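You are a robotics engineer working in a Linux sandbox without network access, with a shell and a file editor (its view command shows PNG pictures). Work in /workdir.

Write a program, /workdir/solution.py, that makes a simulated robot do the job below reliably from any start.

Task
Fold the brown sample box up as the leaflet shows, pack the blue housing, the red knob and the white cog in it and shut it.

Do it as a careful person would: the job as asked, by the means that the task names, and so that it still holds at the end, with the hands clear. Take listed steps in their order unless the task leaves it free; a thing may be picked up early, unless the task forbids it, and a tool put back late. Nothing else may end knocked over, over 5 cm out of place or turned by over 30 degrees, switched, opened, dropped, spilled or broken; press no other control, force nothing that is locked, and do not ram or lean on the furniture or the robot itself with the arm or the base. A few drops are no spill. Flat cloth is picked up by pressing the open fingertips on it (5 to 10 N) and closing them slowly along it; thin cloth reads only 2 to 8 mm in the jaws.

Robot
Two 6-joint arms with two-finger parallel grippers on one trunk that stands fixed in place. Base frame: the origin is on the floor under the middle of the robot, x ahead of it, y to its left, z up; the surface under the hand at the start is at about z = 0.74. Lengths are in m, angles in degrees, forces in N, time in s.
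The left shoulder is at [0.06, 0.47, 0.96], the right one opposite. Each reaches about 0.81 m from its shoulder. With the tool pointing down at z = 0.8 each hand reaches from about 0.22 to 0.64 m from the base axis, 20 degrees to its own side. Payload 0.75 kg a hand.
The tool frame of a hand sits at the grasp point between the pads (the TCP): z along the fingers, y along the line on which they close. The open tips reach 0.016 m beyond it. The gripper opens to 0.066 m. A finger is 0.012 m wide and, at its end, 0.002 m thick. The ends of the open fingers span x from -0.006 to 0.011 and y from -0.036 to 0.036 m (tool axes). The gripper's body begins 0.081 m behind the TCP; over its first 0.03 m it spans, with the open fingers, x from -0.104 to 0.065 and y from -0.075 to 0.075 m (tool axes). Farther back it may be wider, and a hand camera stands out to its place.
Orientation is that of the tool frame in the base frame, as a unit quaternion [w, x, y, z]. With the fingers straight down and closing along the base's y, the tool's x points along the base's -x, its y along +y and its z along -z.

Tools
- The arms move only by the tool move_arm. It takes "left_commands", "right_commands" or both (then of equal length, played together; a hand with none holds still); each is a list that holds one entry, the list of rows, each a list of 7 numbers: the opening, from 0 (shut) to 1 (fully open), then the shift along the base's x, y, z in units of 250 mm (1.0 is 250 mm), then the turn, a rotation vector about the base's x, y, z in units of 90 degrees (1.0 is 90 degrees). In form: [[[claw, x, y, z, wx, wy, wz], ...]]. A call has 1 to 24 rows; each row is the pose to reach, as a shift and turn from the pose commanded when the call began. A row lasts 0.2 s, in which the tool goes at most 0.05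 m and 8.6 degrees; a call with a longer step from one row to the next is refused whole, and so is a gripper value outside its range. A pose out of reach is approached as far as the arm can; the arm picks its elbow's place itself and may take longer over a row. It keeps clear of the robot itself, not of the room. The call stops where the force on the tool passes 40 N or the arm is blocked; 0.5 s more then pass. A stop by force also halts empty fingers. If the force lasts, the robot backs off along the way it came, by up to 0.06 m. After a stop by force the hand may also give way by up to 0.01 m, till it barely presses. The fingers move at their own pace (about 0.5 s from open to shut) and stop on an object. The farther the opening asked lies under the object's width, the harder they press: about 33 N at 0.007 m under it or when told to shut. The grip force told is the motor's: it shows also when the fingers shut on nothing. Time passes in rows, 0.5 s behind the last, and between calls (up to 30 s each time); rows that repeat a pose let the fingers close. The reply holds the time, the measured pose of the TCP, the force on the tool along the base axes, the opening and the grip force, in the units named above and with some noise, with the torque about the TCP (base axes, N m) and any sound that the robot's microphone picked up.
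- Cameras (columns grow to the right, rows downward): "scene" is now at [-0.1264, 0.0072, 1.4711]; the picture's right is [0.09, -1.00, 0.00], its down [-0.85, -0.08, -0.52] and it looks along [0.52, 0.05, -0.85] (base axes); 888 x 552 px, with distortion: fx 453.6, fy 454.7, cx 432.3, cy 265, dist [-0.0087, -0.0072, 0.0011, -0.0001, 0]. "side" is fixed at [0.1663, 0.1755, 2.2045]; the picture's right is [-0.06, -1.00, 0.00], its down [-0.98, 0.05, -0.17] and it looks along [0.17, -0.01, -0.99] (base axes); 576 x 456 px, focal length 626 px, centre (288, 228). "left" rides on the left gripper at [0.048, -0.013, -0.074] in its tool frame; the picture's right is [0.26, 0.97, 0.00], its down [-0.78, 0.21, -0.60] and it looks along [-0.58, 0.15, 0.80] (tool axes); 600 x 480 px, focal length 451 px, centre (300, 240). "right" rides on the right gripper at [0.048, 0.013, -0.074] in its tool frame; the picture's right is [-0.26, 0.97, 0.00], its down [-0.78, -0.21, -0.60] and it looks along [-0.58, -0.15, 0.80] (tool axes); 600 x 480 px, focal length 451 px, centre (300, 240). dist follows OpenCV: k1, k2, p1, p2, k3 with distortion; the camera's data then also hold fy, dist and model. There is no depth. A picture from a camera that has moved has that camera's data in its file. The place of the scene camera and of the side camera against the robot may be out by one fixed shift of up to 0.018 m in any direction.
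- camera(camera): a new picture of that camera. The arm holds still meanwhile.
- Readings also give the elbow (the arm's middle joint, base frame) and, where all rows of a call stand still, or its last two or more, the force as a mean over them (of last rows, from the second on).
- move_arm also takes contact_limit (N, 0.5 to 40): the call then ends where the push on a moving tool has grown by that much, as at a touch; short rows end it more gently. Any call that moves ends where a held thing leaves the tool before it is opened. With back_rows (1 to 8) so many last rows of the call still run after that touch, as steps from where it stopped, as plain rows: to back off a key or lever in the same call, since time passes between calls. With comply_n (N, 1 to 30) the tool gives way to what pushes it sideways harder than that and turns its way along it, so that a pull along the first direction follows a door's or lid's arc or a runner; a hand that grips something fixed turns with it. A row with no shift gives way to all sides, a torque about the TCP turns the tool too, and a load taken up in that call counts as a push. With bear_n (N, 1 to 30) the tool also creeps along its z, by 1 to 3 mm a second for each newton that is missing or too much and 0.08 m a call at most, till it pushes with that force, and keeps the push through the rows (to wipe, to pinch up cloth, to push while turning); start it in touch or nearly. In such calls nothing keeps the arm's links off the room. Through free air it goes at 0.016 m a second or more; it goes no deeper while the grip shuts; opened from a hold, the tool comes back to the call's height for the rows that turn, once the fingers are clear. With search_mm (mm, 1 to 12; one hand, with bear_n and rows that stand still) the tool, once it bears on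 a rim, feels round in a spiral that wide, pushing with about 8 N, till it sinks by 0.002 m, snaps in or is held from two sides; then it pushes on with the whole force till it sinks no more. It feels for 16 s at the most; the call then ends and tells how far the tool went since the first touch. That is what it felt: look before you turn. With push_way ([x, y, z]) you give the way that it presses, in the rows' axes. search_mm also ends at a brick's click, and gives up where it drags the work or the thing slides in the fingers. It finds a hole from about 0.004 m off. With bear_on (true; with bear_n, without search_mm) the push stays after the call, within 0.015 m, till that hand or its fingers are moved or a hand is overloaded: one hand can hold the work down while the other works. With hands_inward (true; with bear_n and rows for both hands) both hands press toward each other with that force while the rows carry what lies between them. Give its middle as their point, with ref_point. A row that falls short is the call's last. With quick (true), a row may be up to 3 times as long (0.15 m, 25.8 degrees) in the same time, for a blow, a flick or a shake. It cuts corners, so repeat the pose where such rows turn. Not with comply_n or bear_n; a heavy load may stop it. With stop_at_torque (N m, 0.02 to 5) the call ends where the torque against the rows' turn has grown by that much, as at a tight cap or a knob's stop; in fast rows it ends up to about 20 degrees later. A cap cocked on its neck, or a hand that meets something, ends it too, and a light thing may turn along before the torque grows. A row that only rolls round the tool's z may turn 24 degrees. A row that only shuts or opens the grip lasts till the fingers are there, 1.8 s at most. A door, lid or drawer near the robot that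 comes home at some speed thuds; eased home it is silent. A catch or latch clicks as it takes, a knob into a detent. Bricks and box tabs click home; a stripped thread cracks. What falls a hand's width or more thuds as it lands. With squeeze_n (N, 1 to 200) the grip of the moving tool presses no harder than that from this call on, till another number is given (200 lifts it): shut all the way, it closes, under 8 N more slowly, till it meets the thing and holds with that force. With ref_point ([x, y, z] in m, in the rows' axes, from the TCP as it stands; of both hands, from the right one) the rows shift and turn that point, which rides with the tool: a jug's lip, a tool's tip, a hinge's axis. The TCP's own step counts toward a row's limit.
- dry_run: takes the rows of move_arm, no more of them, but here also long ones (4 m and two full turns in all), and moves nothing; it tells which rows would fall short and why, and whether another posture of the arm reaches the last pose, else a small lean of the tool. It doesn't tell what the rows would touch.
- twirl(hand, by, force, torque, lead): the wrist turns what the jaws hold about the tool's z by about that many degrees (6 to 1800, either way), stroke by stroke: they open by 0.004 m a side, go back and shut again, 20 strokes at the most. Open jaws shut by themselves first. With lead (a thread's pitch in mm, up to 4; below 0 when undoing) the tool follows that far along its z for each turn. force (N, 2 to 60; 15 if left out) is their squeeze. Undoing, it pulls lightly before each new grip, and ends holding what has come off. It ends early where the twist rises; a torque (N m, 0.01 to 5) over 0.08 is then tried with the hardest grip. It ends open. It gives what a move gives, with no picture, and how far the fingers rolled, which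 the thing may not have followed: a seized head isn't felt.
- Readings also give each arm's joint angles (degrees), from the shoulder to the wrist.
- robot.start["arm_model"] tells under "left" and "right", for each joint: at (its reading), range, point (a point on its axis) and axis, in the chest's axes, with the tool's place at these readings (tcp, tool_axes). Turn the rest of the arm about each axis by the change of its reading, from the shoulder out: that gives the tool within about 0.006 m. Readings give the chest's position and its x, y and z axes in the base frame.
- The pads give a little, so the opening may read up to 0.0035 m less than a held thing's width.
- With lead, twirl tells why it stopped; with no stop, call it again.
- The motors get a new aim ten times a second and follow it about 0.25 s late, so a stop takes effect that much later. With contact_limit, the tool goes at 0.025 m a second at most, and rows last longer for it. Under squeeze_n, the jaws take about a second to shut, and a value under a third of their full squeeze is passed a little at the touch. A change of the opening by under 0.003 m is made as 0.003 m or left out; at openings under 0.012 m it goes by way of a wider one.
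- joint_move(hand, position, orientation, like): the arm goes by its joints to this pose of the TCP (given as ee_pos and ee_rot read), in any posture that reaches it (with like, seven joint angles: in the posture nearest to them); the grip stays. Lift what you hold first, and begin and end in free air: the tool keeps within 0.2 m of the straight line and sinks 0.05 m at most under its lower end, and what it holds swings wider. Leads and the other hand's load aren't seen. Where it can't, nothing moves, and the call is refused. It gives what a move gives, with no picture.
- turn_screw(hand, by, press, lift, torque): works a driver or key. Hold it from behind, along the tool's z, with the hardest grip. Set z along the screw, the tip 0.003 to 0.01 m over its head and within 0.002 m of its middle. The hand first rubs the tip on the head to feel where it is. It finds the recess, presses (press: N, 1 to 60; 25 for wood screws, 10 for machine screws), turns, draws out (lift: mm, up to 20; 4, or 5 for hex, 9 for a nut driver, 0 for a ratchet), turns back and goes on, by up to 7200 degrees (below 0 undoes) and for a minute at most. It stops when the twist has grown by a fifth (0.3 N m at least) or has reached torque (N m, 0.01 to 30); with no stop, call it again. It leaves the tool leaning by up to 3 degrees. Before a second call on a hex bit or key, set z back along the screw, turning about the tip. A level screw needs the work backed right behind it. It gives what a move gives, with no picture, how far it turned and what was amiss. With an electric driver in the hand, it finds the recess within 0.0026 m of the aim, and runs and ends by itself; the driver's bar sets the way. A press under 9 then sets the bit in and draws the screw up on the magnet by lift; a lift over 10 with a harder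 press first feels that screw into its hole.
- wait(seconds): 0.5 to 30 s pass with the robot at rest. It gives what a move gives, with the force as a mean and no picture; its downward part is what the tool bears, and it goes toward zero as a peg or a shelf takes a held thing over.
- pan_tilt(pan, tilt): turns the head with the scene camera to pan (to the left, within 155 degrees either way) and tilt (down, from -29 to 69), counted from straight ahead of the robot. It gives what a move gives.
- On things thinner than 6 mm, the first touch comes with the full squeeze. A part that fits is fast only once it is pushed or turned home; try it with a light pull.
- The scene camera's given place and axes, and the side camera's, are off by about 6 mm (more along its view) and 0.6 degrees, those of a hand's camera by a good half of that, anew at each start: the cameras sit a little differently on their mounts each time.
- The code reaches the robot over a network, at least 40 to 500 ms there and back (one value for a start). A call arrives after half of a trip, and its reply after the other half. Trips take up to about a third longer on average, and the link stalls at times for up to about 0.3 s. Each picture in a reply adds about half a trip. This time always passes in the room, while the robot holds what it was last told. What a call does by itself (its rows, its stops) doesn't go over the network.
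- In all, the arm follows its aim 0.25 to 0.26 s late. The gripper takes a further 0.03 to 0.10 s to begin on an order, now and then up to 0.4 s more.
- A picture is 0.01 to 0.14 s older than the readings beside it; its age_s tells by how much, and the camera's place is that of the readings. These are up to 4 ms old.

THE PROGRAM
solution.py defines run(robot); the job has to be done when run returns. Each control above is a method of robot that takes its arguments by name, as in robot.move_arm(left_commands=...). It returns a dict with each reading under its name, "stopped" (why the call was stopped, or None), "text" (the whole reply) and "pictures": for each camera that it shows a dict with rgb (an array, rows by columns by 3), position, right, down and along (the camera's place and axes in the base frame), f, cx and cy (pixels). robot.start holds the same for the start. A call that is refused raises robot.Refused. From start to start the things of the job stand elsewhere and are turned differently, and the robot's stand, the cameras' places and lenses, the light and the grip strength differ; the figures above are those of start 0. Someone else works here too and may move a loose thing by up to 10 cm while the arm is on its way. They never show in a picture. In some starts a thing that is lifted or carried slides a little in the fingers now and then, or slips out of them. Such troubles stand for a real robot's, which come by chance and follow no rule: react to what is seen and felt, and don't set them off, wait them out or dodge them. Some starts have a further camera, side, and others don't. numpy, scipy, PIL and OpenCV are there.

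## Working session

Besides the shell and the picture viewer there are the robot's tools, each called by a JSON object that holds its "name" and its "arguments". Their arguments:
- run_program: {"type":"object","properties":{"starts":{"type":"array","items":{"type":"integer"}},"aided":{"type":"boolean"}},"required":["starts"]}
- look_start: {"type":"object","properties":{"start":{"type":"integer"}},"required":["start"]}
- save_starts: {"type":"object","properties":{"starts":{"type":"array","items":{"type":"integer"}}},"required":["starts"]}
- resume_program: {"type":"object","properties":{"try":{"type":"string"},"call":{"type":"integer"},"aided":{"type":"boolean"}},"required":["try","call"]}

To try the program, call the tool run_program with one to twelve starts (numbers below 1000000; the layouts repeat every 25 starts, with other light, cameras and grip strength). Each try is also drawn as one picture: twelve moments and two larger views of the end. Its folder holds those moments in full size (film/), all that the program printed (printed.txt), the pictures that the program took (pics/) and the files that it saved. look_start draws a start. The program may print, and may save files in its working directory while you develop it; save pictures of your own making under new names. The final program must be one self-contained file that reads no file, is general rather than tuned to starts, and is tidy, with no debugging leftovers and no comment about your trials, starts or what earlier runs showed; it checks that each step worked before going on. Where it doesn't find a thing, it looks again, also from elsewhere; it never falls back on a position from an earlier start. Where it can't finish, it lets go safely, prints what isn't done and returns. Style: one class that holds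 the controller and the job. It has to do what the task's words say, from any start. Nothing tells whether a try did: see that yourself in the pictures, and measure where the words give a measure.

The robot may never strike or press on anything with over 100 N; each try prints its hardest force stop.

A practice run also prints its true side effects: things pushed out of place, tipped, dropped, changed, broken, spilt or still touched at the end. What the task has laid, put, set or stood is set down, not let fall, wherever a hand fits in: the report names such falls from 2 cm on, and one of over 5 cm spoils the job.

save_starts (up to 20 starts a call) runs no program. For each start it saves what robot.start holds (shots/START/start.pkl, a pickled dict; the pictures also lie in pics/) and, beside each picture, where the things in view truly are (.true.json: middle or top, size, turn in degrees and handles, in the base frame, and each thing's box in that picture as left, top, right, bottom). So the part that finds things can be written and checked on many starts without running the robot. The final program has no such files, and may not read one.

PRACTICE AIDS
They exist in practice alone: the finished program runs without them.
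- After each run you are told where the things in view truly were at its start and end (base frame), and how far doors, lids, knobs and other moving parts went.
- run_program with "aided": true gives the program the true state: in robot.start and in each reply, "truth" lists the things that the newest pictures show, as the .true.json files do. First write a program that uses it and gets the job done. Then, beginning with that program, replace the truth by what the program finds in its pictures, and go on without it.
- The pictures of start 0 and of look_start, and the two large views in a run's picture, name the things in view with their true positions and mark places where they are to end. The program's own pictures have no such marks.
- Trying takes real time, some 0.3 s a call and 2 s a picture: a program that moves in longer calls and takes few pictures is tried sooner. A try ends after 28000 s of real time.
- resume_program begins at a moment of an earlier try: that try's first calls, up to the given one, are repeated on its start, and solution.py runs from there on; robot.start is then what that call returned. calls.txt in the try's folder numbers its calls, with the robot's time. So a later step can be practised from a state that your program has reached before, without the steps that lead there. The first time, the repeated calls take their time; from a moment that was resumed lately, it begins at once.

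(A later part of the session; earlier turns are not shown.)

```bash
cd /workdir && cat src/e_skill.py
```

```text
    # ------------------------------------------------------------ skills

    def approach(self, hand, p, R, opening, height=0.04):
        """Hovers over a pose and corrects arm and box by the hand's camera."""
        self.travel(hand, p + UP * height, R, opening)
        self.settle(hand)
        self.loosen(POSE, [0.002, 0.002, 0.01])
        if not self.look(self.picture(hand)):
            raise RuntimeError('the box is not as it was seen')

    def holding(self, o):
        point = on_panel(self.x, o.panel, o.u, o.v, 1.5)
        R = aim(self.heading(o.hand, point) + o.turn, o.lean, o.roll)
        return tip_at(point, R), R

    def plan_hold(self, hand, states, others, spots, limit):
        """The best way for a hand to pin the box at one of some spots, clear of the other hand's work."""
        def keys(o):
            o.panel, o.u, o.v, _ = spots[o.spot]
            p, R = self.holding(o)
            return [(p, R, 0, x) for x in states] + [(p + UP * 0.04, R, 0, self.x)]

        return self.choose(keys, lambda o: spots[o.spot][3] + abs(o.turn) / 200 + abs(o.lean - 25) / 100
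                           + abs(o.roll) / 400 + 9 * (o.lean * abs(o.roll) > 2400),
                           others, 0.004, limit, hand=[hand], spot=range(len(spots)),
                           turn=(0, 20, -20, 40, -40, 60, -60), lean=(15, 25, 35, 45), roll=(0, 45, -45, 90, -90))

    def plan(self, keys, dislike, spots, push=NONE, **choices):
        """The best way for one hand to do some work with a push, and for the other to pin the box meanwhile."""
        ways = [self.choose(keys, dislike, hand=[hand], side=[side], **choices) for hand in HANDS for side in (1, -1)]
        best, least = None, np.inf
        for o in sorted(ways, key=lambda o: o.cost):
            if o.cost > least - 0.3:
                break
            arm, work = self.arms[o.hand], keys(o)
            joints = [inverse(arm, p, R) for p, R, *_ in work] * bool(push.any())
            sent = [(*forward(arm, q + yielding(arm, q, push)), OPEN) for q in joints]
            hold = self.plan_hold(OTHER[o.hand], [key[3] for key in work], self.balls(o.hand, work + sent), spots(o),
                                  least - o.cost)
            if hold:
                best, least = (o, hold), o.cost + hold.cost
        return best

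    def spots(self, panel, us, vs, near):
        """Places to pin a panel at, each with a dislike that grows with its distance from a point of the blank."""
        return [(panel, u, v, np.hypot(u - near[0], v - near[1]) / 125) for u in us for v in vs]

    def hold_down(self, o, force=14):
        """Pins the box to the table with shut fingers."""
        hand = o.hand
        self.park(OTHER[hand])
        self.approach(hand, *self.holding(o), 0)
        p, R = self.holding(o)
        self.go(hand, p + UP * 0.008, R, step=0.02, hold=1)
        self.settle(hand)
        self.arms[hand].at = np.array([0, 0, TIP])
        self.move(hand, [(p,), (None, None, None, -UP * force)], step=0.005, hold=1)
        self.arms[hand].way[:] = 0
        self.go(hand)

    def let_go(self, hand):
        self.move(hand, [(None, None, None, NONE), (self.arms[hand].p + UP * 0.05,)], step=0.02)

    def at_edge(self, o, name, shape, tilt, back=0.0, deep=1.0):
        """The pose and the push with which one open finger bears on a flap's edge or, past upright, on its face."""
        x = bent(self.x, shape)
        c, way, normal, axis = crease(x, name, o.along)
        out = np.cross(UP, axis)
        slope = (np.arctan2(way[2], way @ out) / RAD + 90) % 360 - 90
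        R, down = across(out, axis, o.side, o.lean, tilt), -rot(axis * tilt * RAD) @ UP
        edge = c + way * FLAPS[name].length * MM + normal * CARD / 2
        depth = np.interp(slope - tilt, [36, 58, 72, 90, 150], [0.006, 0.014, 0.02, 0.02, 0.014]) * deep
        if slope <= 90 + tilt:
            point = edge + down * min(depth, (edge[2] - TABLE) / -down[2])
            push = np.cross(axis, down) * -np.interp(slope - tilt, [35, 60, 90], [10, 6, 3])
        else:
            point, push = edge - way * depth, -normal * np.interp(slope, [90, 155], [3, 9])
        if back:
            point = point + out * (back + max((edge - point) @ out, 0))
        return tip_at(point + UP * o.floor, R, o.side * OPEN / 2), R, OPEN, push, x

    def plan_edge(self, name, pose, shapes, force, **choices):
        flap = FLAPS[name]
        edges = {along: crease(bent(self.x, {name: 0}), name, along) for along in flap.spots}
        overhang = {along: (c + way * flap.length * MM)[0] < self.table.front + 0.01 for along, (c, way, *_) in edges.items()}

        def keys(o):
            poses = [pose(o, shape) for shape in shapes[::-3]] + [pose(o, shapes[0], 0.01)]
            return [(p, R, width, x) for p, R, width, _, x in poses]

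        def dislike(o):
            return (abs(abs(o.lean) - 10) / 40 + flap.spots.index(o.along) / 20 + 6 * overhang[o.along]
                    + sum(values.index(getattr(o, key)) / 4 for key, values in choices.items()))

        def spots(o):
            (panel, us, vs), axis = flap.hold, np.abs(PANELS[name][3])
            return [(panel, u, v, np.linalg.norm((np.array([u, v]) - PANELS[name][2]) * axis[::-1]) / 200
                     + ((axis @ [u, v] - o.along) * force / 550) ** 2) for u in us for v in vs]

        return self.plan(keys, dislike, spots, -edges[flap.spots[0]][1] * force, along=flap.spots, floor=[0.0],
                         lean=(0, 8, -8, 15, -15, 25, -25, 35, -35), **choices)

    def reach_edge(self, name, pose, shapes, force, **choices):
        """Pins the box with one hand and brings a finger of the other to a flap's edge."""
        o, hold = self.plan_edge(name, pose, shapes, force, **choices)
        hand, arm = o.hand, self.arms[o.hand]
        self.hold_down(hold, 20 if force > 10 else 17)
        self.approach(hand, *pose(o, shapes[0], 0.01)[:3])
        p, R = pose(o, shapes[0], 0.01)[:2]
        self.go(hand, p + UP * 0.007, R, step=0.02, hold=1)
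        self.settle(hand)
        arm.at = np.array([0, o.side * OPEN / 2, TIP])
        self.go(hand, p, step=0.005)
        if p[2] - tip_at(NONE, R, o.side * OPEN / 2)[2] < TABLE + 0.002:
            o.floor = self.feel_floor(hand)
        return o

    def prise(self, name, shapes, force):
        """Bends a flat flap off the table: a finger presses so hard on its edge that friction lifts it."""
        def pose(o, shape, back=0.0):
            return self.at_edge(o, name, shape, o.ramp, back, 0)

        o = self.reach_edge(name, pose, shapes, force, ramp=(-12, -7))
        hand, inward = o.hand, np.cross(crease(self.x, name, 0)[3], UP)
        self.expected = {crease: (0, angle * 0.4, angle + 6) for crease, angle in shapes[-1].items()}
        self.prised[name] += 1
        self.go(OTHER[hand], push=-UP * 20 - inward * force / 3)
        self.move(hand, [(*pose(o, shapes[0], 0.01)[:3], inward * 5 - UP * 4), pose(o, shapes[0])[:3]], step=0.003, hold=2)
        self.note('at edge')
        self.move(hand, [(None, None, None, inward * force * share - UP * 4) for share in (0.5, 0.75, 1)], hold=1)
        self.note('pressed')
        self.move(hand, [(*pose(o, shape)[:3], inward * force + UP) for shape in shapes], hold=1)
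        self.note('prised')
        self.move(hand, [(None, None, None, NONE), pose(o, shapes[-1], 0.012)[:3]])
        self.withdraw(hand)

    def sweep(self, name, shapes, dwell, strength=1.0, ramps=(-14, -7), tilts=(0,)):
        """Carries a raised flap's edge through some shapes with one finger."""
        def pose(o, shape, back=0.0, force=strength):
            tilt = np.interp(sum(shape.values()), [28, 70], [o.ramp, o.tilt])
            p, R, width, push, x = self.at_edge(o, name, shape, tilt, back)
            return p, R, width, push * force, x

        o = self.reach_edge(name, pose, shapes, 7, ramp=ramps, tilt=tilts)
        self.expected = {crease: (0, max(set_angle(angle), self.angle(crease)), max(angle * 0.8, 45))
                         for crease, angle in shapes[-1].items()}
        if FLAPS[name] is SIDE:
            self.expected.update({ear: (-45, -36, -8) for ear in EARS if PANELS[ear][0] == name and self.angle(ear) < 5})
        self.go(o.hand, *pose(o, shapes[0], force=0)[:4], step=0.004)
        self.swept[name] += 1
        done = [shape for shape in shapes if sum(shape.values()) < 142]
        self.move(o.hand, [pose(o, shape)[:4] for shape in done], hold=1)
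        for shape in self.path([name], [shapes[-1][name]], start=[done[-1][name]], step=4)[1:] * (len(done) < len(shapes)):
            if np.linalg.norm(self.arms[o.hand].force) > 30:
                break
            done.append(shape)
            self.go(o.hand, *pose(o, shape)[:4], hold=1)
        self.dwell(dwell)
        back = [shape for shape in done[::-1] if sum(shape.values()) > 0.45 * sum(shapes[-1].values())]
        self.move(o.hand, [pose(o, shape, force=0)[:4] for shape in back] + [pose(o, back[-1], 0.012, 0)[:4]])
        self.withdraw(o.hand)

    def withdraw(self, hand):
        self.rise(hand, 0.06)
        self.park(hand)
        self.let_go(OTHER[hand])

    def dwell(self, seconds):
        """Keeps a fold pressed, so that its crease sets."""
        while seconds > 0:
            self.read(self.robot.wait(seconds=float(np.clip(seconds, 0.5, 30))))
            seconds -= 30

    def path(self, names, *stages, start=None, step=7):
        """Shapes that lead from the present angles of some creases through stages, in small steps."""
        stages, shapes = np.array([start or [self.angle(name) for name in names], *stages], float), []
        for a, b in zip(stages, stages[1:]):
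            shapes += list(np.linspace(a, b, int(np.abs(b - a).sum() / step) + 2)[bool(shapes):])
        return [dict(zip(names, shape)) for shape in shapes]

    def fold_ear(self, name, goal=148, dwell=6):
        """Gathers an ear between the jaws, takes it by its faces and turns it about its crease."""
        side, splayed = PANELS[name][0], self.angle(name) < 10
        angles = np.linspace(max(self.angle(name), 15), goal, 20)

        def pose(o, angle, wide=False):
            x = bent(self.x, {name: angle, side: np.interp(angle, [20, 80], [self.angle(side), 92])})
            c, way, normal, _ = crease(x, name, -110 if 'left' in name else 110)
            slant = np.tan(o.lean * RAD)
            R = frame(-crease(x, side, 0)[1] - way * slant, normal * o.side)
            point = c + way * (0.042 - 0.017 * slant) + (normal * 0.024 - way * 0.02) * (wide and splayed)
            return point - R[:, 2] * TIP, R, OPEN if wide else 0.004, x

        def keys(o):
            return [pose(o, angle) for angle in angles[::-3]] + [pose(o, angles[0], True)]

        spots = self.spots('base', (-40, 0, 40), np.array([0, 30, 60, 108]) * -np.sign(PANELS[name][2][1]), (0, 0))
        o, hold = self.plan(keys, lambda o: abs(o.lean) / 40, lambda o: spots, lean=(0, 10, -10, 20, -20, 30))
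        hand = o.hand
        self.hold_down(hold, 15)
        self.approach(hand, *pose(o, angles[0], True)[:3], 0.06)
        self.go(hand, *pose(o, angles[0], True)[:2], step=0.02, hold=1)
        self.settle(hand)
        self.expected = {name: (min(self.angle(name), 0) - 5, self.angle(name), 60)}
        self.go(hand, *pose(o, angles[0])[:2], 0.012, step=0.006)
        self.clamp(hand, 25, name)
        self.expected = {name: (-45, 85, 100)}
        self.move(hand, [pose(o, angle)[:2] for angle in angles[1:]], hold=1)
        self.dwell(dwell)
        self.move(hand, [pose(o, angle)[:2] for angle in angles[::-1] if angle > 84])
        self.go(hand, opening=0.024, hold=2)
        self.withdraw(hand)

    def clamp(self, hand, force, name):
        self.go(hand, opening=0, hold=5, squeeze_n=force)
        self.note('clamped')
        if self.arms[hand].width < 0.8 * MM:
            raise RuntimeError(f'the {name} was not caught')

    def raise_front(self):
        _, top, inner = [self.angle(name) for name in FRONT]
        shapes = self.path(FRONT, (15, top + 5, inner + 5), (92, top + 7, inner + 7))
        self.sweep('inner wall', shapes, 4, 0.4, (-45, -35), (-45, -35, -25))

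    def roll_front(self):
        """With one finger behind the front wall and one on the inner wall, rolls the wall over and clicks it home."""
        wall, top = self.angle('front wall'), self.angle('wall top', 'inner wall')
        stages = between([(wall - 8, top - 5, 40, -58), (62, max(top, 40), 42, -58), (68, max(top, 70), 42, -52),
                          (70, max(top, 92), 42, -38), (80, 100, 42, -26), (90, 110, 42, -10), (90, 135, 41, 5),
                          (90, 152, 41, 12)], 2)
        pinches = (90, 162, 41, 8), (90, 172, 40, 2), (90, 180, 39, -3), (90, 180, 41, 3), (90, 180, 43, 8), (90, 180, 44, 13)

        def pose(o, stage):
            wall, top, radius, tilt = stage
            x = bent(self.x, dict(zip(FRONT, (wall, min(top * 0.65, 90), top - min(top * 0.65, 90)))))
            c, way, normal, axis = crease(x, 'inner wall', o.along)
            tip, R = c + way * radius * MM + normal * CARD / 2, across(np.cross(UP, axis), axis, o.side, o.lean, tilt)
            c, way, normal, _ = crease(x, 'front wall', o.along)
            corner, closing = c + way * 0.053 + normal * CARD / 2 - tip, R[:, 1] * o.side
            width = min(max(corner @ closing, corner @ normal / max(closing @ normal, 0.1)), OPEN)
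            return tip_at(tip, R, -o.side * width / 2), R, width, x

        def keys(o):
            return [pose(o, stage) for stage in stages[::3]]

        o, hold = self.plan(keys, lambda o: abs(o.along) / 100 + abs(o.lean) / 30,
                            lambda o: self.spots('base', (-30, 0, 30), (10, 35, 55), (0, 10)), along=(0, 15, -15),
                            lean=(0, 10, -10, 20, -20))
        hand = o.hand
        self.hold_down(hold)
        p, R, width, _ = pose(o, stages[0])
        self.approach(hand, p - R[:, 2] * 0.03, R, width, 0)
        self.go(hand, *pose(o, stages[0])[:3], step=0.02, hold=1)
        self.settle(hand)
        self.expected, self.clicked = dict(zip(FRONT, ((40, 80, 90), (0, 56, 90), (0, 35, 100)))), False
        self.move(hand, [(*pose(o, stage)[:3], -UP * np.interp(stage[1], [100, 130], [0, 3])) for stage in stages],
                  step=0.008, turn=5, hold=1)
        self.note('roll')
        for stage in pinches:
            self.go(hand, *pose(o, stage)[:2], 0, NONE, turn=3, hold=3, squeeze_n=200)
            self.note('pinch')
            if self.clicked and stage[1] == 180:
                self.expected = {}
                self.assume(LOCKED, 0.01)
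                break
        self.go(hand, opening=0.03, hold=3)
        self.withdraw(hand)

    def leaflet_gap(self, pose):
        """How far the box would be from the leaflet's foot in some poses."""
        foot, facing, half = self.leaflet
        rim = on_edges(panel_frames(np.r_[NONE, self.x[ANGLES]]))[::4] @ PLANE
        rim = (placed(pose[..., None, :], rim) - foot @ PLANE) / (facing @ PLANE)
< truncated lines 275-314 >
...ng(o, shares[0]), 0)
        p, R = self.nudging(o, shares[0])
        self.go(hand, p + UP * 0.007, R, step=0.02, hold=1)
        self.settle(hand)
        self.go(hand, p, step=0.005)
        height = lift = self.feel_floor(hand) + 1.2 * MM
        for share in shares:
            p, R = self.nudging(o, share)
            self.go(hand, p + UP * lift, R, push=NONE, step=0.008, hold=1)
            lift += 0.7 * (p[2] + height - self.pose(hand)[0][2])
            self.note(f'nudge {(self.pose(hand)[0][2] - p[2] - height) * 1e3:.1f}')
        self.x[POSE] = pushed(self.x[POSE], o.point, o.way, o.length)
        self.let_go(hand)

    def slide_box(self, walls, goal):
        """Takes the box by an upright wall and slides it as far towards a pose as one grip allows."""
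        def pose(o, share):
            x = bent(self.x, {o.wall: self.angle(o.wall) + o.flex})
            x[POSE] = self.on_way(goal, share)
            c, way, _, axis = crease(x, o.wall, o.along)
            R = across(np.cross(UP, axis), axis, o.side, o.lean, x[slot(o.wall)] / RAD - 90)
            return tip_at(c + way * 0.026, R), R, 0.03, x

        def keys(o):
            return [pose(o, o.share * t) for t in (0, 0.5, 1)]

        o = self.choose(keys, lambda o: abs(o.along) / 150 + abs(o.lean) / 60 + 4 * (1 - o.share) + o.flex / 10,
                        hand=HANDS, wall=walls, along=(0, 40, -40), side=(1, -1), lean=(0, 15, -15, 30, -30, 40, -40),
                        share=(1, 0.7, 0.4), flex=(0, 8) if len(walls) == 1 else (0,))
        hand = o.hand
        self.park(OTHER[hand])
        self.approach(hand, *pose(o, 0)[:2], 0.04, 0.05)
        self.go(hand, *pose(o, 0)[:2], step=0.02, hold=1)
        self.settle(hand)
        self.clamp(hand, 15, o.wall)
        self.move(hand, [pose(o, share)[:2] for share in np.linspace(0, o.share, 9)[1:]], step=0.012, turn=3, hold=1)
        self.x[POSE] = self.on_way(goal, o.share)
        self.go(hand, opening=0.04, hold=2)
        self.rise(hand, 0.06)

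    def grip_front(self, hand, work):
        """Clamps the front wall from the side, clear of the lid's way and of the other hand."""
        def pose(o, back=0.0):
            c, _, normal, axis = crease(self.x, 'front wall', o.along)
            R = across(normal, axis, o.side, o.lean, 0)
            return tip_at(c - normal * 0.0034 + UP * o.height, R) - R[:, 2] * back, R

        def keys(o):
            return ([(*pose(o), 0.01, key[3]) for key in work]
                    + [(*pose(o, back), 0.022, work[-1][3]) for back in (0, 0.03, 0.07)])

        o = self.choose(keys, lambda o: abs(o.along) / 300 + abs(o.lean) / 100 + o.height * 20, self.balls(OTHER[hand], work),
                        hand=[hand], along=(-55, -45, -30, 30, 45, 55), side=(1, -1), height=(0.024, 0.032),
                        lean=(30, -30, 40, -40, 48, -48, 55, -55))
        self.approach(hand, *pose(o, 0.06), 0.04, 0)
        self.go(hand, *pose(o), step=0.02, hold=1)
        self.settle(hand)
        self.clamp(hand, 25, 'front wall')

    def back_off(self, hand, opening, distance):
        arm = self.arms[hand]
        self.go(hand, opening=opening, hold=2)
        self.go(hand, arm.p - arm.R[:, 2] * distance, push=NONE, step=0.025)
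        self.park(hand)

    def raise_lid(self):
        """Takes the lid by its flap and bends it up far enough for a finger to get under it."""
        start, flap = np.array([self.angle('back wall'), self.angle('lid')]), self.angle('lid flap')

        def pose(o, t):
            wall, lid = start + ((o.goal, 14) - start) * t
            x = bent(self.x, {'back wall': wall, 'lid': lid, 'lid flap': flap - 14 * t})
            c, way, _, axis = crease(x, 'lid flap', o.along)
            R = across(np.cross(UP, axis), axis, o.side, o.lean, wall + lid + flap - 14 * t - 90)
            return tip_at(c + way * 0.02, R), R, 0.004, x

        def keys(o):
            return [pose(o, t) for t in (0, 0.5, 1)]

        o = self.choose(keys, lambda o: abs(o.along) / 100 + abs(o.lean) / 40 + (56 - o.goal) / 6, hand=HANDS,
                        along=(0, 25, -25), side=(1, -1), lean=(0, 15, -15, 30, -30), goal=(56, 50, 44))
        hand = o.hand
        self.park(hand)
        self.grip_front(OTHER[hand], keys(o))
        p, R = pose(o, 0)[:2]
        self.approach(hand, p - R[:, 2] * 0.05, R, 0.03, 0)
        self.go(hand, *pose(o, 0)[:2], step=0.02, hold=1)
        self.settle(hand)
        self.clamp(hand, 15, 'lid flap')
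        self.expected = {'back wall': (0, set_angle(o.goal - 5), 42), 'lid': (-6, 0, 12)}
        self.move(hand, [pose(o, t)[:2] for t in np.linspace(0, 1, 13)[1:]], hold=1)
        self.dwell(5)
        self.move(hand, [pose(o, t)[:2] for t in np.linspace(1, 0.4, 7)[1:]])
        self.x = pose(o, 0.4)[3]
        self.back_off(hand, 0.03, 0.05)
        self.back_off(OTHER[hand], 0.022, 0.08)
        self.x = bent(self.x, {'lid flap': flap})

    def on_lid(self, o, stage):
        """The pose in which shut fingertips bear on the lid from behind."""
        wall, lid, radius, lean = stage
        x = bent(self.x, {'back wall': wall, 'lid': lid})
        c, way, normal, _ = crease(x, 'lid', 0)
        R = aim(self.x[2] / RAD - 90 + o.turn, lean, o.roll)
        return c + way * radius * MM + normal * 0.004 - R[:, 2] * TIP, R, 0, x

    def swing_lid(self, shut):
        """One hand clamps the front wall while the other pushes the lid up from behind: upright, or on over the box."""
        wall, lid = self.angle('back wall'), self.angle('lid')
        if wall + lid < 16:
            return self.raise_lid()
        start = wall - 3, lid - 5, 130, 55
        route = [(40, 14, 135, 55), (70, 18, 130, 55), (90, 22, 125, 50)] + [(90, 46, 122, 45)] * shut
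        rising = between([start] + [(a, max(b, lid + 4), *rest) for a, b, *rest in route if a > wall + 5], 3)
        closing = between([rising[-1], (90, 66, 112, 40)], 3) if shut else []
        o = self.choose(lambda o: [self.on_lid(o, stage) for stage in (rising + closing)[::3]],
                        lambda o: abs(o.turn) / 40 + abs(o.roll) / 200, hand=HANDS, turn=(0, 15, -15, 30, -30),
                        roll=(0, 45, -45, 90, -90))
        hand = o.hand
        self.park(hand)
        self.grip_front(OTHER[hand], [self.on_lid(o, stage) for stage in rising[::3]])
        self.expected = {'back wall': (0, 50, 90), 'lid': (0, 40 if shut else 6, 90)}
        p, R = self.on_lid(o, rising[0])[:2]
        self.travel(hand, p + rot_z(self.x[2]) @ [0, 0.06, 0], R, 0)
        self.settle(hand)
        self.go(hand, p, step=0.02, hold=1)
        self.move(hand, [self.on_lid(o, stage)[:2] for stage in rising[1:]], step=0.02, hold=1)
        self.note('lid')
        if shut:
            self.x = self.on_lid(o, rising[-1])[3]
            self.back_off(OTHER[hand], 0.022, 0.08)
            self.move(hand, [self.on_lid(o, stage)[:2] for stage in closing[1:]], step=0.012, hold=1)
            self.x = self.on_lid(o, closing[-1])[3]
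            self.tuck_flap(OTHER[hand])
        else:
            self.dwell(5)
            self.move(hand, [self.on_lid(o, stage)[:2] for stage in rising[:0:-1] if stage[0] > 35], step=0.02)
            self.x = bent(self.x, {'back wall': 50, 'lid': 6})
            self.back_off(hand, 0, 0.04)
            self.back_off(OTHER[hand], 0.022, 0.08)

    def tuck_flap(self, hand):
        """Takes the lid over, one finger on it and one on its flap, and tucks that in while the other hand backs the box."""
        backer, ahead, rest, lid = OTHER[hand], self.x[2] / RAD - 90, self.angle('lid flap'), self.angle('lid')

        def straddle(o, lid, flap, radius, width=0.052, lift=0.0):
            x = bent(self.x, {'back wall': 90, 'lid': lid, 'lid flap': flap})
            c, way, normal, axis = crease(x, 'lid flap', 0)
            _, along, top, _ = crease(x, 'lid', 0)
            tip = c + way * radius * MM + normal * CARD / 2
            depth = (c - tip) @ top + CARD / 2
            R = rot(axis * (np.arcsin(depth / width) + lift * RAD)) @ frame(-top, -along * o.side)
            return tip_at(tip, R, -o.side * width / 2), R, width, x

        def pressing(o, lid):
            x = bent(self.x, {'back wall': 90, 'lid': lid, 'lid flap': 92})
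            R = aim(ahead, 3, 90 * -o.side)
            return tip_at(on_panel(x, 'lid', 0, 240, -1.5), R, o.side * OPEN / 2), R, OPEN, x

        def backing(o, back=0.0):
            R = aim(ahead, o.lean, o.roll)
            return on_panel(self.x, 'base', 0, 85 + back, 41) - R @ [0.001, 0, TIP], R, 0, self.x

        o = self.choose(lambda o: [straddle(o, lid, rest, 26, lift=35), straddle(o, 78, 101, 26), pressing(o, 90)],
                        lambda o: 0, hand=[hand], side=(1, -1))
        b = self.choose(lambda b: [backing(b)], lambda b: abs(b.lean - 55) / 40, self.balls(hand, [pressing(o, 90)]),
                        hand=[backer], lean=(45, 55, 65), roll=(90, -90, 0))
        p, R, width, _ = straddle(o, lid, rest, 26, lift=35)
        self.approach(hand, p - R[:, 2] * 0.03, R, width, 0)
        p = straddle(o, lid, rest, 26, lift=35)[0]
        self.go(hand, p + UP * 0.007, R, step=0.015, hold=1)
        self.settle(hand)
        self.go(hand, *straddle(o, lid + 1, rest + 5, 26, lift=30)[:3], step=0.004, hold=1)
        self.rise(backer, 0.03, step=0.01)
        self.travel(backer, *backing(b, 25)[:3])
        self.settle(backer)
        self.go(backer, *backing(b)[:3], step=0.008, hold=1)
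        self.note('backed')
        self.go(hand, *straddle(o, lid + 1, rest + 5, 26)[:3], hold=1)
        for lid, flap, radius in (67, 80, 28), (67, 94, 29), (68, 109, 30), (73, 108, 30), (78, 103, 26):
            p, R, _, x = straddle(o, lid, flap, radius)
            push = -crease(x, 'lid flap', 0)[2] * np.interp(flap, [rest, 104], [0, 6])
            self.go(hand, p, R, None, push, step=0.005, hold=1)
            self.go(backer, push=-push * [1, 1, 0])
            self.note('tuck')
        self.go(backer, push=NONE)
        self.go(hand, *pressing(o, 79)[:3], -UP * 2, step=0.005, hold=2)
        self.note('eased')
        self.move(hand, [(*pressing(o, 85)[:3], -UP * 4), (*pressing(o, 90)[:3], -UP * 5)], step=0.005, hold=2)
        self.x = bent(pressing(o, 90)[3], {'lid flap': 80})
        self.expected = {'back wall': (30, 90, 90), 'lid': (18, 90, 96)}
        self.dwell(5)
        self.let_go(hand)
        self.note('free')
        self.back_off(backer, 0, 0.04)
        self.park(hand)

    def transfer(self, name, spots):
        """Picks an item up and sets it down on the best of some spots, carrying it as low as can be."""
        item, oblong = self.items.pop(name), name == 'housing'

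        def pose(o, spot=None, height=ITEMS[name].grip):
            point = np.r_[item.centre[:2], self.floor(item.centre)] if spot is None else spot
            ahead = self.heading(o.hand, point)
            if spot is None and oblong:
                ahead += (item.yaw / RAD - ahead + 90) % 180 - 90
            R = aim(ahead + (o.turn if spot is None else o.spin), o.lean)
            p = point - R[:, 2] * 0.012
            p[2] = tip_at(point + UP * height, R)[2]
            return p, R

        o = self.choose(lambda o: [(*pose(o), OPEN, self.x), (*pose(o, spots[o.spot]), ITEMS[name].width + 0.01, self.x)],
                        lambda o: o.spot / 10 + abs(o.turn) / 200 + abs(o.spin) / 200 + abs(o.lean) / 40, hand=HANDS,
                        spot=range(len(spots)), turn=(0, 180) if oblong else (0, 30, -30, 60, -60, 90, -90),
                        spin=(0, 20, -20, 40, -40, 65, -65, 90, -90), lean=(0, 10, -10, 20, -20, 30, 40))
        hand, arm, planned = o.hand, self.arms[o.hand], item
        self.items[name], (p, R) = item, pose(o)
        self.park(OTHER[hand])
        self.travel(hand, p + R @ [0.025, 0, -0.065], R, OPEN)
        self.settle(hand)
        item = self.sight_item(name, self.picture(hand))
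        if not item or np.linalg.norm(item.centre - planned.centre) > 0.03:
            raise RuntimeError(f'the {name} is not where it was seen')
        p, R = min((pose(SimpleNamespace(**{**vars(o), 'turn': o.turn + turn}), None, 0) for turn in (0, 180)),
                   key=lambda grasp: np.linalg.norm(rotvec(grasp[1] @ R.T)))
        self.go(hand, p - R[:, 2] * 0.035, R, step=0.02, hold=1)
        self.settle(hand)
        self.go(hand, p, step=0.012)
        floor = self.feel_floor(hand)
        self.note(f'floor {floor * 1e3:.0f}')
        if floor > 0.009:
            raise RuntimeError(f'a finger came down on the {name}')
        self.go(hand, p + UP * (floor + ITEMS[name].grip), push=NONE, hold=1)
        self.go(hand, opening=0, hold=5, squeeze_n=20)
        self.note('gripped')
        if arm.width < 0.01:
            raise RuntimeError(f'the {name} was not caught')
        self.held = hand, arm.p, arm.R
        del self.items[name]
        self.carry(hand, item, spots[o.spot], *pose(o, spots[o.spot]))
        item.centre = spots[o.spot] + UP * 0.01
        self.items[name] = item
        self.set_down(hand)
        self.sight_item(name, self.picture(hand))

    def carry(self, hand, item, spot, p1, R1):
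        arm, start = self.arms[hand], np.r_[item.centre[:2], self.floor(item.centre)]
        ring = np.array([[np.cos(a), np.sin(a), 0, 0] for a in np.arange(10) * np.pi / 5] + [[0] * 4]) * item.radius
        route, heights, swing = [], [], rotvec(R1 @ arm.R.T)
        for t in np.linspace(0, 1, int(np.linalg.norm(p1 - arm.p) / 0.015) + 3):
            p, R = arm.p + (p1 - arm.p) * t, rot(swing * t) @ arm.R
            balls = np.vstack([hand_balls(arm, p, R, arm.width), ring + [*(start + (spot - start) * t), 0]])
            route.append((p, R))
            tight = [h for h in np.arange(0.008, 0.26, 0.006) if card_gap(panel_frames(self.x), balls + [0, 0, h, 0]).min() < 0.01]
            free = [h for h in np.arange(0.014, 0.12, 0.006) if self.room(balls + [0, 0, h, 0]).min() > 0.008]
            heights.append(max(max(tight, default=0) + 0.006, min(free, default=0.06)))
        heights = [max(heights[max(0, i - 1):i + 2]) for i in range(len(heights))]
        self.move(hand, [(p + UP * h, R) for (p, R), h in zip(route, heights)], step=0.025, hold=1, loose=False)
        self.settle(hand)
        self.go(hand, p1, step=0.012, hold=1, loose=False)
        if arm.width < 0.01:
            raise RuntimeError('the item slipped from the fingers')

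    def set_down(self, hand):
        self.rise(hand, self.feel_floor(hand) + MM, hold=1)
        self.note('set down')
        self.go(hand, opening=min(OPEN, self.arms[hand].width + 0.01), hold=2)
        self.held = None
        self.rise(hand, 0.07, step=0.025)

    def floor(self, point):
        """The height of what lies under a point: the table, or the box's bottom."""
        return TABLE + CARD * (card_gap(panel_frames(self.x), np.array([[*point[:2], TABLE, 0]]))[0] < MM)
```

```bash
cd /workdir && cat src/f_job.py src/dev.py build.py
```

```text
    # ------------------------------------------------------------ the job

    def station(self, x, y, margin):
        """A pose for the box square to the robot: near x, y, but a margin behind the table's edge and off the leaflet."""
        way = 1 if np.cos(self.x[2]) > 0 else -1
        pose = np.array([max(x, self.table.front + margin), y * way, np.pi / 2 * (1 - way)])
        pose[0] -= max(0.016 - self.leaflet_gap(pose), 0)
        return pose

    def make_room(self, goal):
        """Moves the items that lie in the box's way to a goal to places that it never comes near; tells if any was."""
        def gap(poses, centre, radius):
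            balls = np.array([[*point[:2], TABLE, radius] for point in centre])
            return np.min([card_gap(panel_frames(np.r_[pose, self.x[ANGLES]]), balls) for pose in poses], axis=0)

        way = [self.on_way(goal, share) for share in np.linspace(0, 1, 9)]
        later, moved = way + [self.station(*station) for station in STATIONS.values()], False
        for name in ITEMS:
            if name not in self.items:
                self.search(name)
            item = self.items[name]
            if self.inside(name) or gap(way, [item.centre], item.radius)[0] > 0.025:
                continue
            spots = np.array(list(product(np.arange(self.table.front + 0.06, 0.53, 0.03),
                                          np.arange(max(self.table.right + 0.05, -0.48), 0.5, 0.03), [TABLE])))
            others = np.array([[*other.centre, other.radius] for other in self.items.values() if other is not item])
            balls = np.c_[spots + UP * 0.05, np.full(len(spots), item.radius)]
            spare = np.minimum.reduce([gap(later, spots, item.radius), ball_gap(balls, others) - 0.025, self.room(balls) + 0.03])
            effort = np.linalg.norm(spots - item.centre, axis=1) + 1.5 * np.abs(spots[:, 0] - 0.4) + over((0.045 - spare) * 40)
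            self.transfer(name, spots[np.argsort(effort)[:6]])
            self.survey()
            moved = True
        return moved

    def effort(self, name):
        """How hard a side is to fold where the blank lies."""
        rim = on_edges(panel_frames(bent(self.x, {name: 45})))
        cramped = self.room(np.insert(rim[rim[:, 2] > TABLE + 0.02], 3, 0, axis=1)).min() < 0.005
        plans = self.plan_edge(name, lambda o, shape, back=0.0: self.at_edge(o, name, shape, 0, back), self.path([name], [153]), 7)
        return (20 * cramped - 2 * self.raised(name) + self.prised[name] / 3 + 0.6 * self.nearer(name)
                + sum(o.cost for o in plans))

    def square_up(self):
        """Nudges the flat blank until both arms can work well on one of its sides."""
        while self.nudges < 9:
            self.make_room(self.x[POSE])
            goal = self.station(*STATIONS['flat'])
            off = np.abs(np.r_[goal[:2] - self.x[:2], wrap(goal[2] - self.x[2])])
            if (off < [0.09, 0.05, 15 * RAD]).all() or min(map(self.effort, SIDES)) < 2.8:
                return
            o = self.plan_nudge(goal)
            self.nudges += 1
            if not self.make_room(pushed(self.x[POSE], o.point, o.way, o.length)):
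                self.nudge(o)
                self.survey()

    def bring(self, station):
        """Slides the box to where the arms can do the next step."""
        for _ in range(5):
            goal = self.station(*STATIONS[station])
            self.make_room(goal)
            if (np.abs(goal[:2] - self.x[:2]) < [0.011, 0.018]).all() and abs(wrap(goal[2] - self.x[2])) < 6 * RAD:
                return
            self.slide_box([name for name in SIDES if self.angle(name) > 60], goal)
            self.survey()

    def raised(self, name):
        """Whether a flap's edge is far enough off the table for a finger to get a hold on it."""
        c, way, _, _ = crease(self.x, name, 0)
        return c[2] + way[2] * FLAPS[name].length * MM > TABLE + CARD / 2 + 0.004

    def lift(self, name, creases, angles, force):
        if not self.raised(name):
            self.prise(name, self.path(creases, angles), force * min(1 + 0.15 * self.prised[name], 1.4))
            self.survey()
        return self.raised(name)

    def fold_flap(self, name, goal, dwell, **options):
        if self.lift(name, [name], [29], 18):
            self.sweep(name, self.path([name], [goal]), dwell, **options)

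    def nearer(self, name):
        return crease(self.x, name, 0)[0][0] < self.x[0]

    def standing(self):
        """The sides that stand well enough."""
        return [name for name in SIDES if self.angle(name) > (84 if self.swept[name] < 2 else 77)]

    def fold_side(self):
        names = [name for name in SIDES if name not in self.standing()]
        name = max(names, key=self.angle)
        if max(map(self.angle, SIDES)) < 60:
            self.square_up()
            name = min(names, key=self.effort)
        elif self.angle(name) < 60:
            self.bring('near side' if self.nearer(name) else 'far side')
        self.fold_flap(name, 163, 6)

    def fold_front(self):
        if self.angle('front wall') > 38:
            self.roll_front()
        elif self.lift('inner wall', FRONT, (10, 7, 22), 14):
            self.raise_front()

    def pack(self, name):
        self.search(name)
        self.transfer(name, [on_panel(self.x, 'base', *ITEMS[name].place, 1.5)])
        self.stowed.add(name)

    def packed(self, name):
        return self.inside(name) and (name in self.stowed or self.troubles > 3)

    def inside(self, name):
        item = self.items.get(name)
        if item is None or self.angle(*FRONT) < 250:
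            return False
        u, v, _ = (item.centre - on_panel(self.x, 'base', 0, 0)) @ rot_z(self.x[2])
        return abs(u) < 0.08 and abs(v) < 0.07

    def steps(self):
        """The steps of the job: what each does, where, how it is done and how it is known to be done."""
        def bent_to(name, angle):
            return lambda: self.angle(name) > angle

        steps = [('find the box', None, self.prepare, lambda: self.prepared),
                 ('fold one side', None, self.fold_side, self.standing),
                 ('fold the other side', None, self.fold_side, lambda: len(self.standing()) == 2)]
        steps += [(f'fold the {name}', 'front', partial(self.fold_ear, name), bent_to(name, 72)) for name in EARS]
        steps += [('lock the front wall', 'front', self.fold_front, lambda: self.angle(*FRONT) > 250)]
        steps += [(f'fold the {name}', 'wings', partial(self.fold_flap, name, 155, 6), bent_to(name, 82)) for name in WINGS]
        steps += [('fold the lid flap', 'wings', partial(self.fold_flap, 'lid flap', 100, 4, tilts=(-15, 0, -25)),
                   bent_to('lid flap', 36)),
                  ('raise the back wall', 'lid', partial(self.swing_lid, False), bent_to('back wall', 40))]
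        steps += [(f'pack the {name}', 'lid', partial(self.pack, name), partial(self.packed, name)) for name in ITEMS]
        return steps + [('shut the lid', 'lid', partial(self.swing_lid, True), lambda: self.angle('back wall', 'lid') > 168)]

    def prepare(self):
        self.read(self.robot.pan_tilt(pan=0, tilt=55))
        self.map_table(self.survey(range(0, 360, 3)))
        for hand in HANDS:
            self.calibrate(hand)
            self.park(hand)
        self.map_table(self.survey())
        self.prepared = True

    def recover(self):
        """Puts back what is held, lets go of the box and takes the hands away."""
        if self.held and self.arms[self.held[0]].width > 0.01:
            hand, p, R = self.held
            here = self.arms[hand].p
            high = max(here[2], TABLE + 0.09)
            self.move(hand, [(np.r_[here[:2], high], None, 0), (np.r_[p[:2], high], R), (p,)], step=0.02, hold=1)
            self.set_down(hand)
        self.held = None
        for hand, arm in sorted(self.arms.items(), key=lambda entry: entry[1].width < 0.8 * MM):
            if not arm.parked:
                self.go(hand, arm.p + UP * 0.002, push=NONE)
                self.go(hand, opening=min(arm.width + 0.015 * (arm.width > 0.8 * MM), OPEN), hold=2)
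                self.go(hand, arm.p - arm.R[:, 2] * 0.03 + UP * 0.03, step=0.015)
        for hand in HANDS:
            self.park(hand)

    def achieve(self, station, work, done):
        """Works on a step, and looks at the outcome, until it is done or there have been too many tries."""
        self.troubles, upset = 0, False
        for _ in range(8):
            try:
                if upset:
                    self.recover()
                    self.survey()
                    upset = False
                if not done():
                    if station:
                        self.bring(station)
                    work()
                    self.survey()
                if done():
                    return True
            except (RuntimeError, self.robot.Refused) as trouble:
                print(f'Trying again: {trouble}.')
                self.note('TROUBLE')
                self.troubles, upset = self.troubles + 1, True
        return False

    def run(self):
        todo = self.steps()
        while todo and self.achieve(*todo[0][1:]):
            self.mark(todo[0][0])
            todo.pop(0)
        try:
            self.recover()
        except (RuntimeError, self.robot.Refused) as trouble:
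            print(f'The hands could not be taken away: {trouble}.')
        print('Not done: ' + ', '.join(step[0] for step in todo) + '.' if todo else 'The box is folded, packed and shut.')


def run(robot):
    BoxPacker(robot).run()

import pickle, base64, time, traceback
np.set_printoptions(suppress=True,linewidth=200,precision=2)
SH={'left front ear':'lfe','right front ear':'rfe','left back ear':'lbe','right back ear':'rbe','left side':'ls','right side':'rs','front wall':'fw','wall top':'wt','inner wall':'iw','back wall':'bw','lid':'lid','left lid wing':'lw','right lid wing':'rw','lid flap':'fl'}
FULL={'housing':'blue housing','knob':'red knob','cog':'white cog'}
def say(*a): open('notes.txt','a').write(' '.join(map(str,a))+'\n')
class Tap:
    def __init__(s,r,job): s.r,s.job,s.start,s.Refused=r,job,r.start,r.Refused
    def __getattr__(s,n):
        def f(**kw):
            r=getattr(s.r,n)(**kw); s.job.tap(n,r); return r
        return f
class Stop(Exception): pass
class Dev(BoxPacker):
    def __init__(s,robot,state=None):
        s.T={}; s.calls=0; s.log=[]; s.shown={}; s.step=0; s.wrong=0; s.tap('start',robot.start); s.calls=0
        if state: s.__dict__.update(dict(nudges=0,troubles=0,prepared=True,stowed=set(),swept=dict.fromkeys(FLAPS,0))|pickle.loads(base64.b64decode(state))); s.robot=Tap(robot,s); s.log=[]
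        else: BoxPacker.__init__(s,Tap(robot,s))
    def tap(s,n,r):
        s.calls+=1
        if r.get('stopped') and n!='start': say('   STOP',n,r['stopped'][:90])
        for t in r.get('truth') or []: s.T[t['name']]=t
        for l in r.get('text','').split('\n'):
            if any(k in l for k in('click','thud','sound','crack')) and n!='start': say('   SOUND',l[:150])
        s.log.append({k:v for k,v in r.items() if k!='pictures'}|{'call':s.calls,'cams':{c:{k:v for k,v in p.items() if k!='rgb'} for c,p in r.get('pictures',{}).items()},'T':dict(s.T),
          'state':pickle.dumps({k:v for k,v in s.__dict__.items() if k in('x','spread','arms','items','leaflet','table','expected')}) if n=='camera' else None})
    def true_x(s):
        x=np.zeros(17); b=s.T.get('brown sample box')
        if b: x[:3]=[*b['centre'][:2],b['yaw']*RAD]
        for n,t in s.T.items():
            if 'now' in t and n[17:] in INDEX: x[slot(n[17:])]=t['now']*RAD
        return x
    def errs(s):
        d=s.x[SHAPE]-s.true_x()
        return f"err {d[0]*1e3:.0f},{d[1]*1e3:.0f},{wrap(d[2])/RAD:.1f} "+' '.join(f'{SH[n]}{d[slot(n)]/RAD:+.0f}' for n in NAMES[1:] if abs(d[slot(n)])>4*RAD)+f' w{s.wrong:.2f}'
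    def note(s,tag=''):
        if tag=='TROUBLE': tag+=' '+re.sub(r'the force on the tool passed its limit at|the (left|right) hand was stopped in| hand','',str(sys.exc_info()[1]))[:70].split('(the read')[0]+' <'+' '.join(f.name for f in traceback.extract_tb(sys.exc_info()[2])[2:] if f.name not in('move','w'))+'>'
        b=s.T.get('brown sample box'); x=s.true_x() if b else s.x; out=[]
        for n in NAMES[1:]:
            a=x[slot(n)]/RAD
            if abs(a-s.shown.get(n,0))>1.5: out.append(f'{SH[n]}={a:.0f}'); s.shown[n]=a
        hs=[f"{h[0]}:e{','.join(f'{v:.0f}' for v in (s.pose(h)[0]-a.p)*1e3+.01)} F{','.join(f'{v:.0f}' for v in a.force+.01)} w{a.width*1e3:.0f}" for h,a in s.arms.items() if not a.parked]
        say(f"[{s.calls}] {tag}",*hs,*out,f"@{x[0]*1e3:.0f},{x[1]*1e3:.0f},{x[2]/RAD:.0f}"+(f" t{b['tilt']}" if b and b['tilt'] else ''),s.errs() if b and tag in('survey','look') else '')
    def move(s,hand,waypoints,**k):
        if sys._getframe(1).f_code.co_name not in TRACE or len(waypoints)<4: return BoxPacker.move(s,hand,waypoints,**k)
        n=len(waypoints); st=max(1,n//8); cuts=[*range(0,n,st),n]
        if 'tail' in TRACE:
            if not k.get('hold'): return BoxPacker.move(s,hand,waypoints,**k)
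            cuts=[0,*range(max(n-4,1),n+1)]
        for i,j in zip(cuts,cuts[1:]): BoxPacker.move(s,hand,waypoints[i:j],**k); s.note(f'.{j}')
    def dwell(s,t):
        s.note('peak'); BoxPacker.dwell(s,t)
    def look(s,p,*a,**k):
        ok=BoxPacker.look(s,p,*a,**k)
        if p['camera'] in HANDS and (not ok or s.wrong>.08 or VERBOSE): s.note('look')
        return ok
    def sight_item(s,n,p):
        it=BoxPacker.sight_item(s,n,p); t=s.T.get(FULL[n])
        if t and (not it or np.linalg.norm((it.centre-t['centre'])[:2])>.012): say('   item',n,p['camera'],it and ((it.centre-t['centre'])[:2]*1e3).round(),np.array(t['centre']))
        return it
    def tell(s,o): return ' '.join(f'{k[:4]}={v:.3g}' if not isinstance(v,str) else v for k,v in o.__dict__.items() if k not in('floor','spot','point','way'))
    def choose(s,*a,**k):
        o=BoxPacker.choose(s,*a,**k)
        if o and sys._getframe(1).f_code.co_name not in('plan_hold','plan','<listcomp>') and (VERBOSE or o.cost>2.5): say('   ',sys._getframe(1).f_code.co_name,s.tell(o))
        return o
    def plan(s,*a,**k):
        o,h=BoxPacker.plan(s,*a,**k)
        if sys._getframe(2).f_code.co_name!='effort' and (VERBOSE or o.cost+h.cost>4): say('   ',sys._getframe(2).f_code.co_name,s.tell(o),'|',s.tell(h))
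        return o,h
    def steps(s): return BoxPacker.steps(s)[s.step:]
    def achieve(s,station,work,done):
        n=[0]
        def w():
            n[0]+=1
            if n[0]>TRIES: raise Stop('tries')
            work()
        return BoxPacker.achieve(s,station,w,done)
    def mark(s,tag):
        s.step+=1; say(f'== {s.step} [{s.calls}] {tag}'); pickle.dump({k:v for k,v in s.__dict__.items() if k not in('robot','log')},open(f'state_{s.step}.pkl','wb'))
        if s.step>=TO: raise Stop('end')
import sys
def print(*a): say('PRINT',*a) if not str(a[0]).startswith('Trying') else 0
def run(robot):
    j=Dev(robot,STATE)
    try: j.run()
    except Stop as e: print('stop',e,'step',j.step)
    except Exception as e: print(repr(e)[:300],[(f.name,f.lineno) for f in traceback.extract_tb(e.__traceback__)][-4:]); j.note('fail')
    pickle.dump(j.log,open('log.pkl','wb'))
import sys,base64,glob,pickle,re,os
"""build.py final | TO [run FROM]   (run like 063_start4; steps are numbered, 1=prepared ... 16=shut)"""
src=''.join(open(f).read() for f in sorted(glob.glob('src/[a-f]_*.py')))
if sys.argv[1]=='final':
    open('solution.py','w').write(''.join(l for l in src.splitlines(True) if not re.search(r'self\.(note|mark)\(|# dev',l))); sys.exit()
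state=None
if len(sys.argv)>3:
    f=glob.glob(f'runs/{sys.argv[2]}*/state_{sys.argv[3]}.pkl')[0]; raw=open(f,'rb').read(); state=base64.b64encode(raw).decode()
    print(f,'call',pickle.loads(raw)['calls'])
open('solution.py','w').write(src+open('src/dev.py').read()+f'\nSTATE={state!r}\nVERBOSE={bool(os.environ.get("V"))}\nTRACE={os.environ.get("TRACE","").split()}\nTO={sys.argv[1]}\nTRIES={os.environ.get("TRIES",4)}\n')
```

```bash
cd /workdir && sed -n 272,318p src/e_skill.py; ls runs | tail -30; cat dev/ns.py dev/tx.py dev/lg.py dev/last.py dev/ed.py
```

```text
        foot, facing, half = self.leaflet
        rim = on_edges(panel_frames(np.r_[NONE, self.x[ANGLES]]))[::4] @ PLANE
        rim = (placed(pose[..., None, :], rim) - foot @ PLANE) / (facing @ PLANE)
        return np.where(np.abs(rim.imag) < half, rim.real, 1).min(-1)

    def on_way(self, goal, share):
        """The box's pose part way to a goal, kept off the leaflet."""
        pose = self.x[POSE] + np.r_[goal[:2] - self.x[:2], wrap(goal[2] - self.x[2])] * share
        return pose + self.leaflet[1] * max(0.012 - self.leaflet_gap(pose), 0) * min(share * 5, 1)

    def plan_nudge(self, goal):
        """The push on the flat blank's edge that brings it nearest to a goal."""
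        outside = np.insert(on_edges(panel_frames(self.x), EDGE_POINTS + EDGE_NORMALS * 0.02), 3, 0.016, axis=1)
        free = np.flatnonzero(card_gap(panel_frames(self.x), outside) > 0)[::9]
        points, ways, lengths = map(np.array, zip(*[
            (EDGE_POINTS[i] @ PLANE, -EDGE_NORMALS[i] @ PLANE * np.exp(1j * slant * RAD), length)
            for i in free for slant in (0, 15, -15) for length in (0.04, 0.085)]))

        after = pushed(self.x[POSE], points, ways, lengths)
        finger = np.minimum(placed(self.x[POSE], points - ways * 0.015).real, placed(after, points).real)
        off = np.c_[after[:, :2] - goal[:2], wrap(after[:, 2] - goal[2])] / [0.04, 0.04, 0.4]
        misses = (np.linalg.norm(off, axis=1) + 50 * (finger < self.table.front + 0.015)
                  + over((min(0.02, self.leaflet_gap(self.x[POSE])) - self.leaflet_gap(after)) / 0.006))

        def keys(o):
            o.point, o.way, o.length = points[o.push], ways[o.push], lengths[o.push]
            return [(*self.nudging(o, share), 0, self.x) for share in (-0.015 / o.length, 1)]

        return self.choose(keys, lambda o: misses[o.push] + o.lean / 100, touching=0.1, hand=HANDS,
                           push=range(len(points)), lean=(0, 15, 30), roll=(90, -90))

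    def nudging(self, o, share):
        """The pose of the shut fingers part way through a push."""
        spot = placed(pushed(self.x[POSE], o.point, o.way, o.length * share), o.point - o.way * 0.003)
        point = np.array([spot.real, spot.imag, TABLE])
        R = aim(self.heading(o.hand, point), o.lean, o.roll)
        return point - R[:, 2] * TIP, R

    def nudge(self, o):
        """Slides the flat blank with the fingertips at its edge, just off the table, on which they would stick."""
        hand, shares = o.hand, np.linspace(-0.015 / o.length, 1, 8)
        self.park(OTHER[hand])
        self.approach(hand, *self.nudging(o, shares[0]), 0)
        p, R = self.nudging(o, shares[0])
        self.go(hand, p + UP * 0.007, R, step=0.02, hold=1)
        self.settle(hand)
        self.go(hand, p, step=0.005)
060_start4
061_start4
062_start0
062_start1
062_start10
062_start11
062_start12
062_start2
062_start3
062_start5
062_start6
062_start7
062_start8
062_start9
063_start0
063_start2
063_start3
064_start2
065_start0
065_start3
065_start6
066_start0
067_start1
067_start10
067_start2
067_start3
067_start5
067_start6
067_start9
068_start1
"""nt.py RUN [a b]: trouble lines with context, or a call range"""
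import sys,glob,re
L=open(glob.glob(f'/workdir/runs/{sys.argv[1]}/notes.txt')[0]).read().split('\n')
def short(l):
    l=re.sub(r'the (left|right) hand was stopped: (stopped in )?',r'\1 ',l); l=re.sub(r' \((left|right) hand\): the force on the tool p?',' F',l); l=re.sub(r"\('(\w+)', \d+\),? ?",r'\1 ',l)
    return l[:190].rstrip()
if len(sys.argv)>2:
    c=0
    for l in L:
        m=re.match(r'\[(\d+)\]',l); c=int(m[1]) if m else c
        if int(sys.argv[2])<=c<=int(sys.argv[3]) and not l.startswith('   STOP'): print(short(l))
else:
    L=[l for l in L if not l.startswith('   STOP') and 'namespace' not in l]
    for i,l in enumerate(L):
        if 'TROUBLE' in l or (i+1<len(L) and 'TROUBLE' in L[i+1]) or 'cost=' in l or 'SOUND' in l or re.search(r'err.* [a-z]+[+-]\d\d',l): print(short(l))
import sys,pickle,glob
d=glob.glob(f'/workdir/runs/{sys.argv[1]}')[0]; L=pickle.load(open(d+'/log.pkl','rb')); h=sys.argv[2]; o={'left':'right','right':'left'}[h]
for l in L:
    if str(l['call']) in sys.argv[3:]:
        print(l['call'],' | '.join(t.replace(h+'_','').replace('out of reach, approached as far as the arm can','OOR').replace('(the readings are from after the stop); the commanded pose is now the measured one','') for t in l['text'].split('\n') if not any(t.startswith(k) for k in('chest','head','truth','time',o+'_',h+'_m',h+'_el',h+'_ee_rot',h+'_fi',h+'_g','stops so',h+' joints allow')))[:600])
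import sys,pickle,glob,numpy as np
from scipy.spatial.transform import Rotation as Ro
d=glob.glob(f'/workdir/runs/{sys.argv[1]}*')[0]; L=pickle.load(open(d+'/log.pkl','rb')); a,b=int(sys.argv[2]),int(sys.argv[3]); h=sys.argv[4]
SH={'left front ear':'lfe','right front ear':'rfe','left back ear':'lbe','right back ear':'rbe','left side':'ls','right side':'rs','front wall':'fw','wall top':'wt','inner wall':'iw','back wall':'bw','lid':'lid','left lid wing':'lw','right lid wing':'rw','lid flap':'fl'}
last={}
for l in L:
    if not a<=l['call']<=b: continue
    T=l['T']; ang={SH[n[17:]]:t['now'] for n,t in T.items() if 'now' in t}; ch=' '.join(f'{k}={v:.1f}' for k,v in ang.items() if abs(v-last.get(k,0))>.6); last.update({k:v for k,v in ang.items() if abs(v-last.get(k,0))>.6}); B=T['brown sample box']
    s=f"{l['call']} "
    if h+'_ee_pos' in l: s+=f"{np.round(np.array(l[h+'_ee_pos'])*1e3,1).tolist()} F{np.round(l[h+'_force']).astype(int).tolist()} w{l[h+'_gripper_width']*1e3:.1f} g{l[h+'_finger_force']:.0f}"
    else: s+=' '.join(l['cams'])
    print(s,ch,f"@{B['centre'][0]*1e3:.0f},{B['centre'][1]*1e3:.0f},{B['yaw']:.0f}",B['tilt'] or '')
import cv2,glob,sys
sys.path.insert(0,'dev')
from mont import mont
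fs=sorted(glob.glob(f'runs/{sys.argv[1]}*/pics/*{sys.argv[4] if len(sys.argv)>4 else ""}.png'),key=lambda f:int(f.split('/')[-1].split('_')[0]))[int(sys.argv[2]):int(sys.argv[3]) or None]
ims=[]
for f in fs:
    i=cv2.imread(f)
    ims.append(cv2.resize(i[130:370,290:590],(600,480),interpolation=cv2.INTER_CUBIC) if 'scene' in f else i)
mont(ims,'v/m.png',min(3,len(ims)),0.8,[f[-14:] for f in fs])
def sub(path,pairs):
    path='/workdir/src/'+path; s=open(path).read()
    for a,b in pairs:
        assert a in s,(path,a[:60])
        s=s.replace(a,b)
    open(path,'w').write(s)
def cut(path,start,end,new):
    path='/workdir/src/'+path; s=open(path).read(); i=s.index(start); j=s.index(end,i) if end else len(s)
    open(path,'w').write(s[:i]+new+s[j:])
```

```bash
cd /workdir && python3 build.py 15
```

```text
(no output)
```

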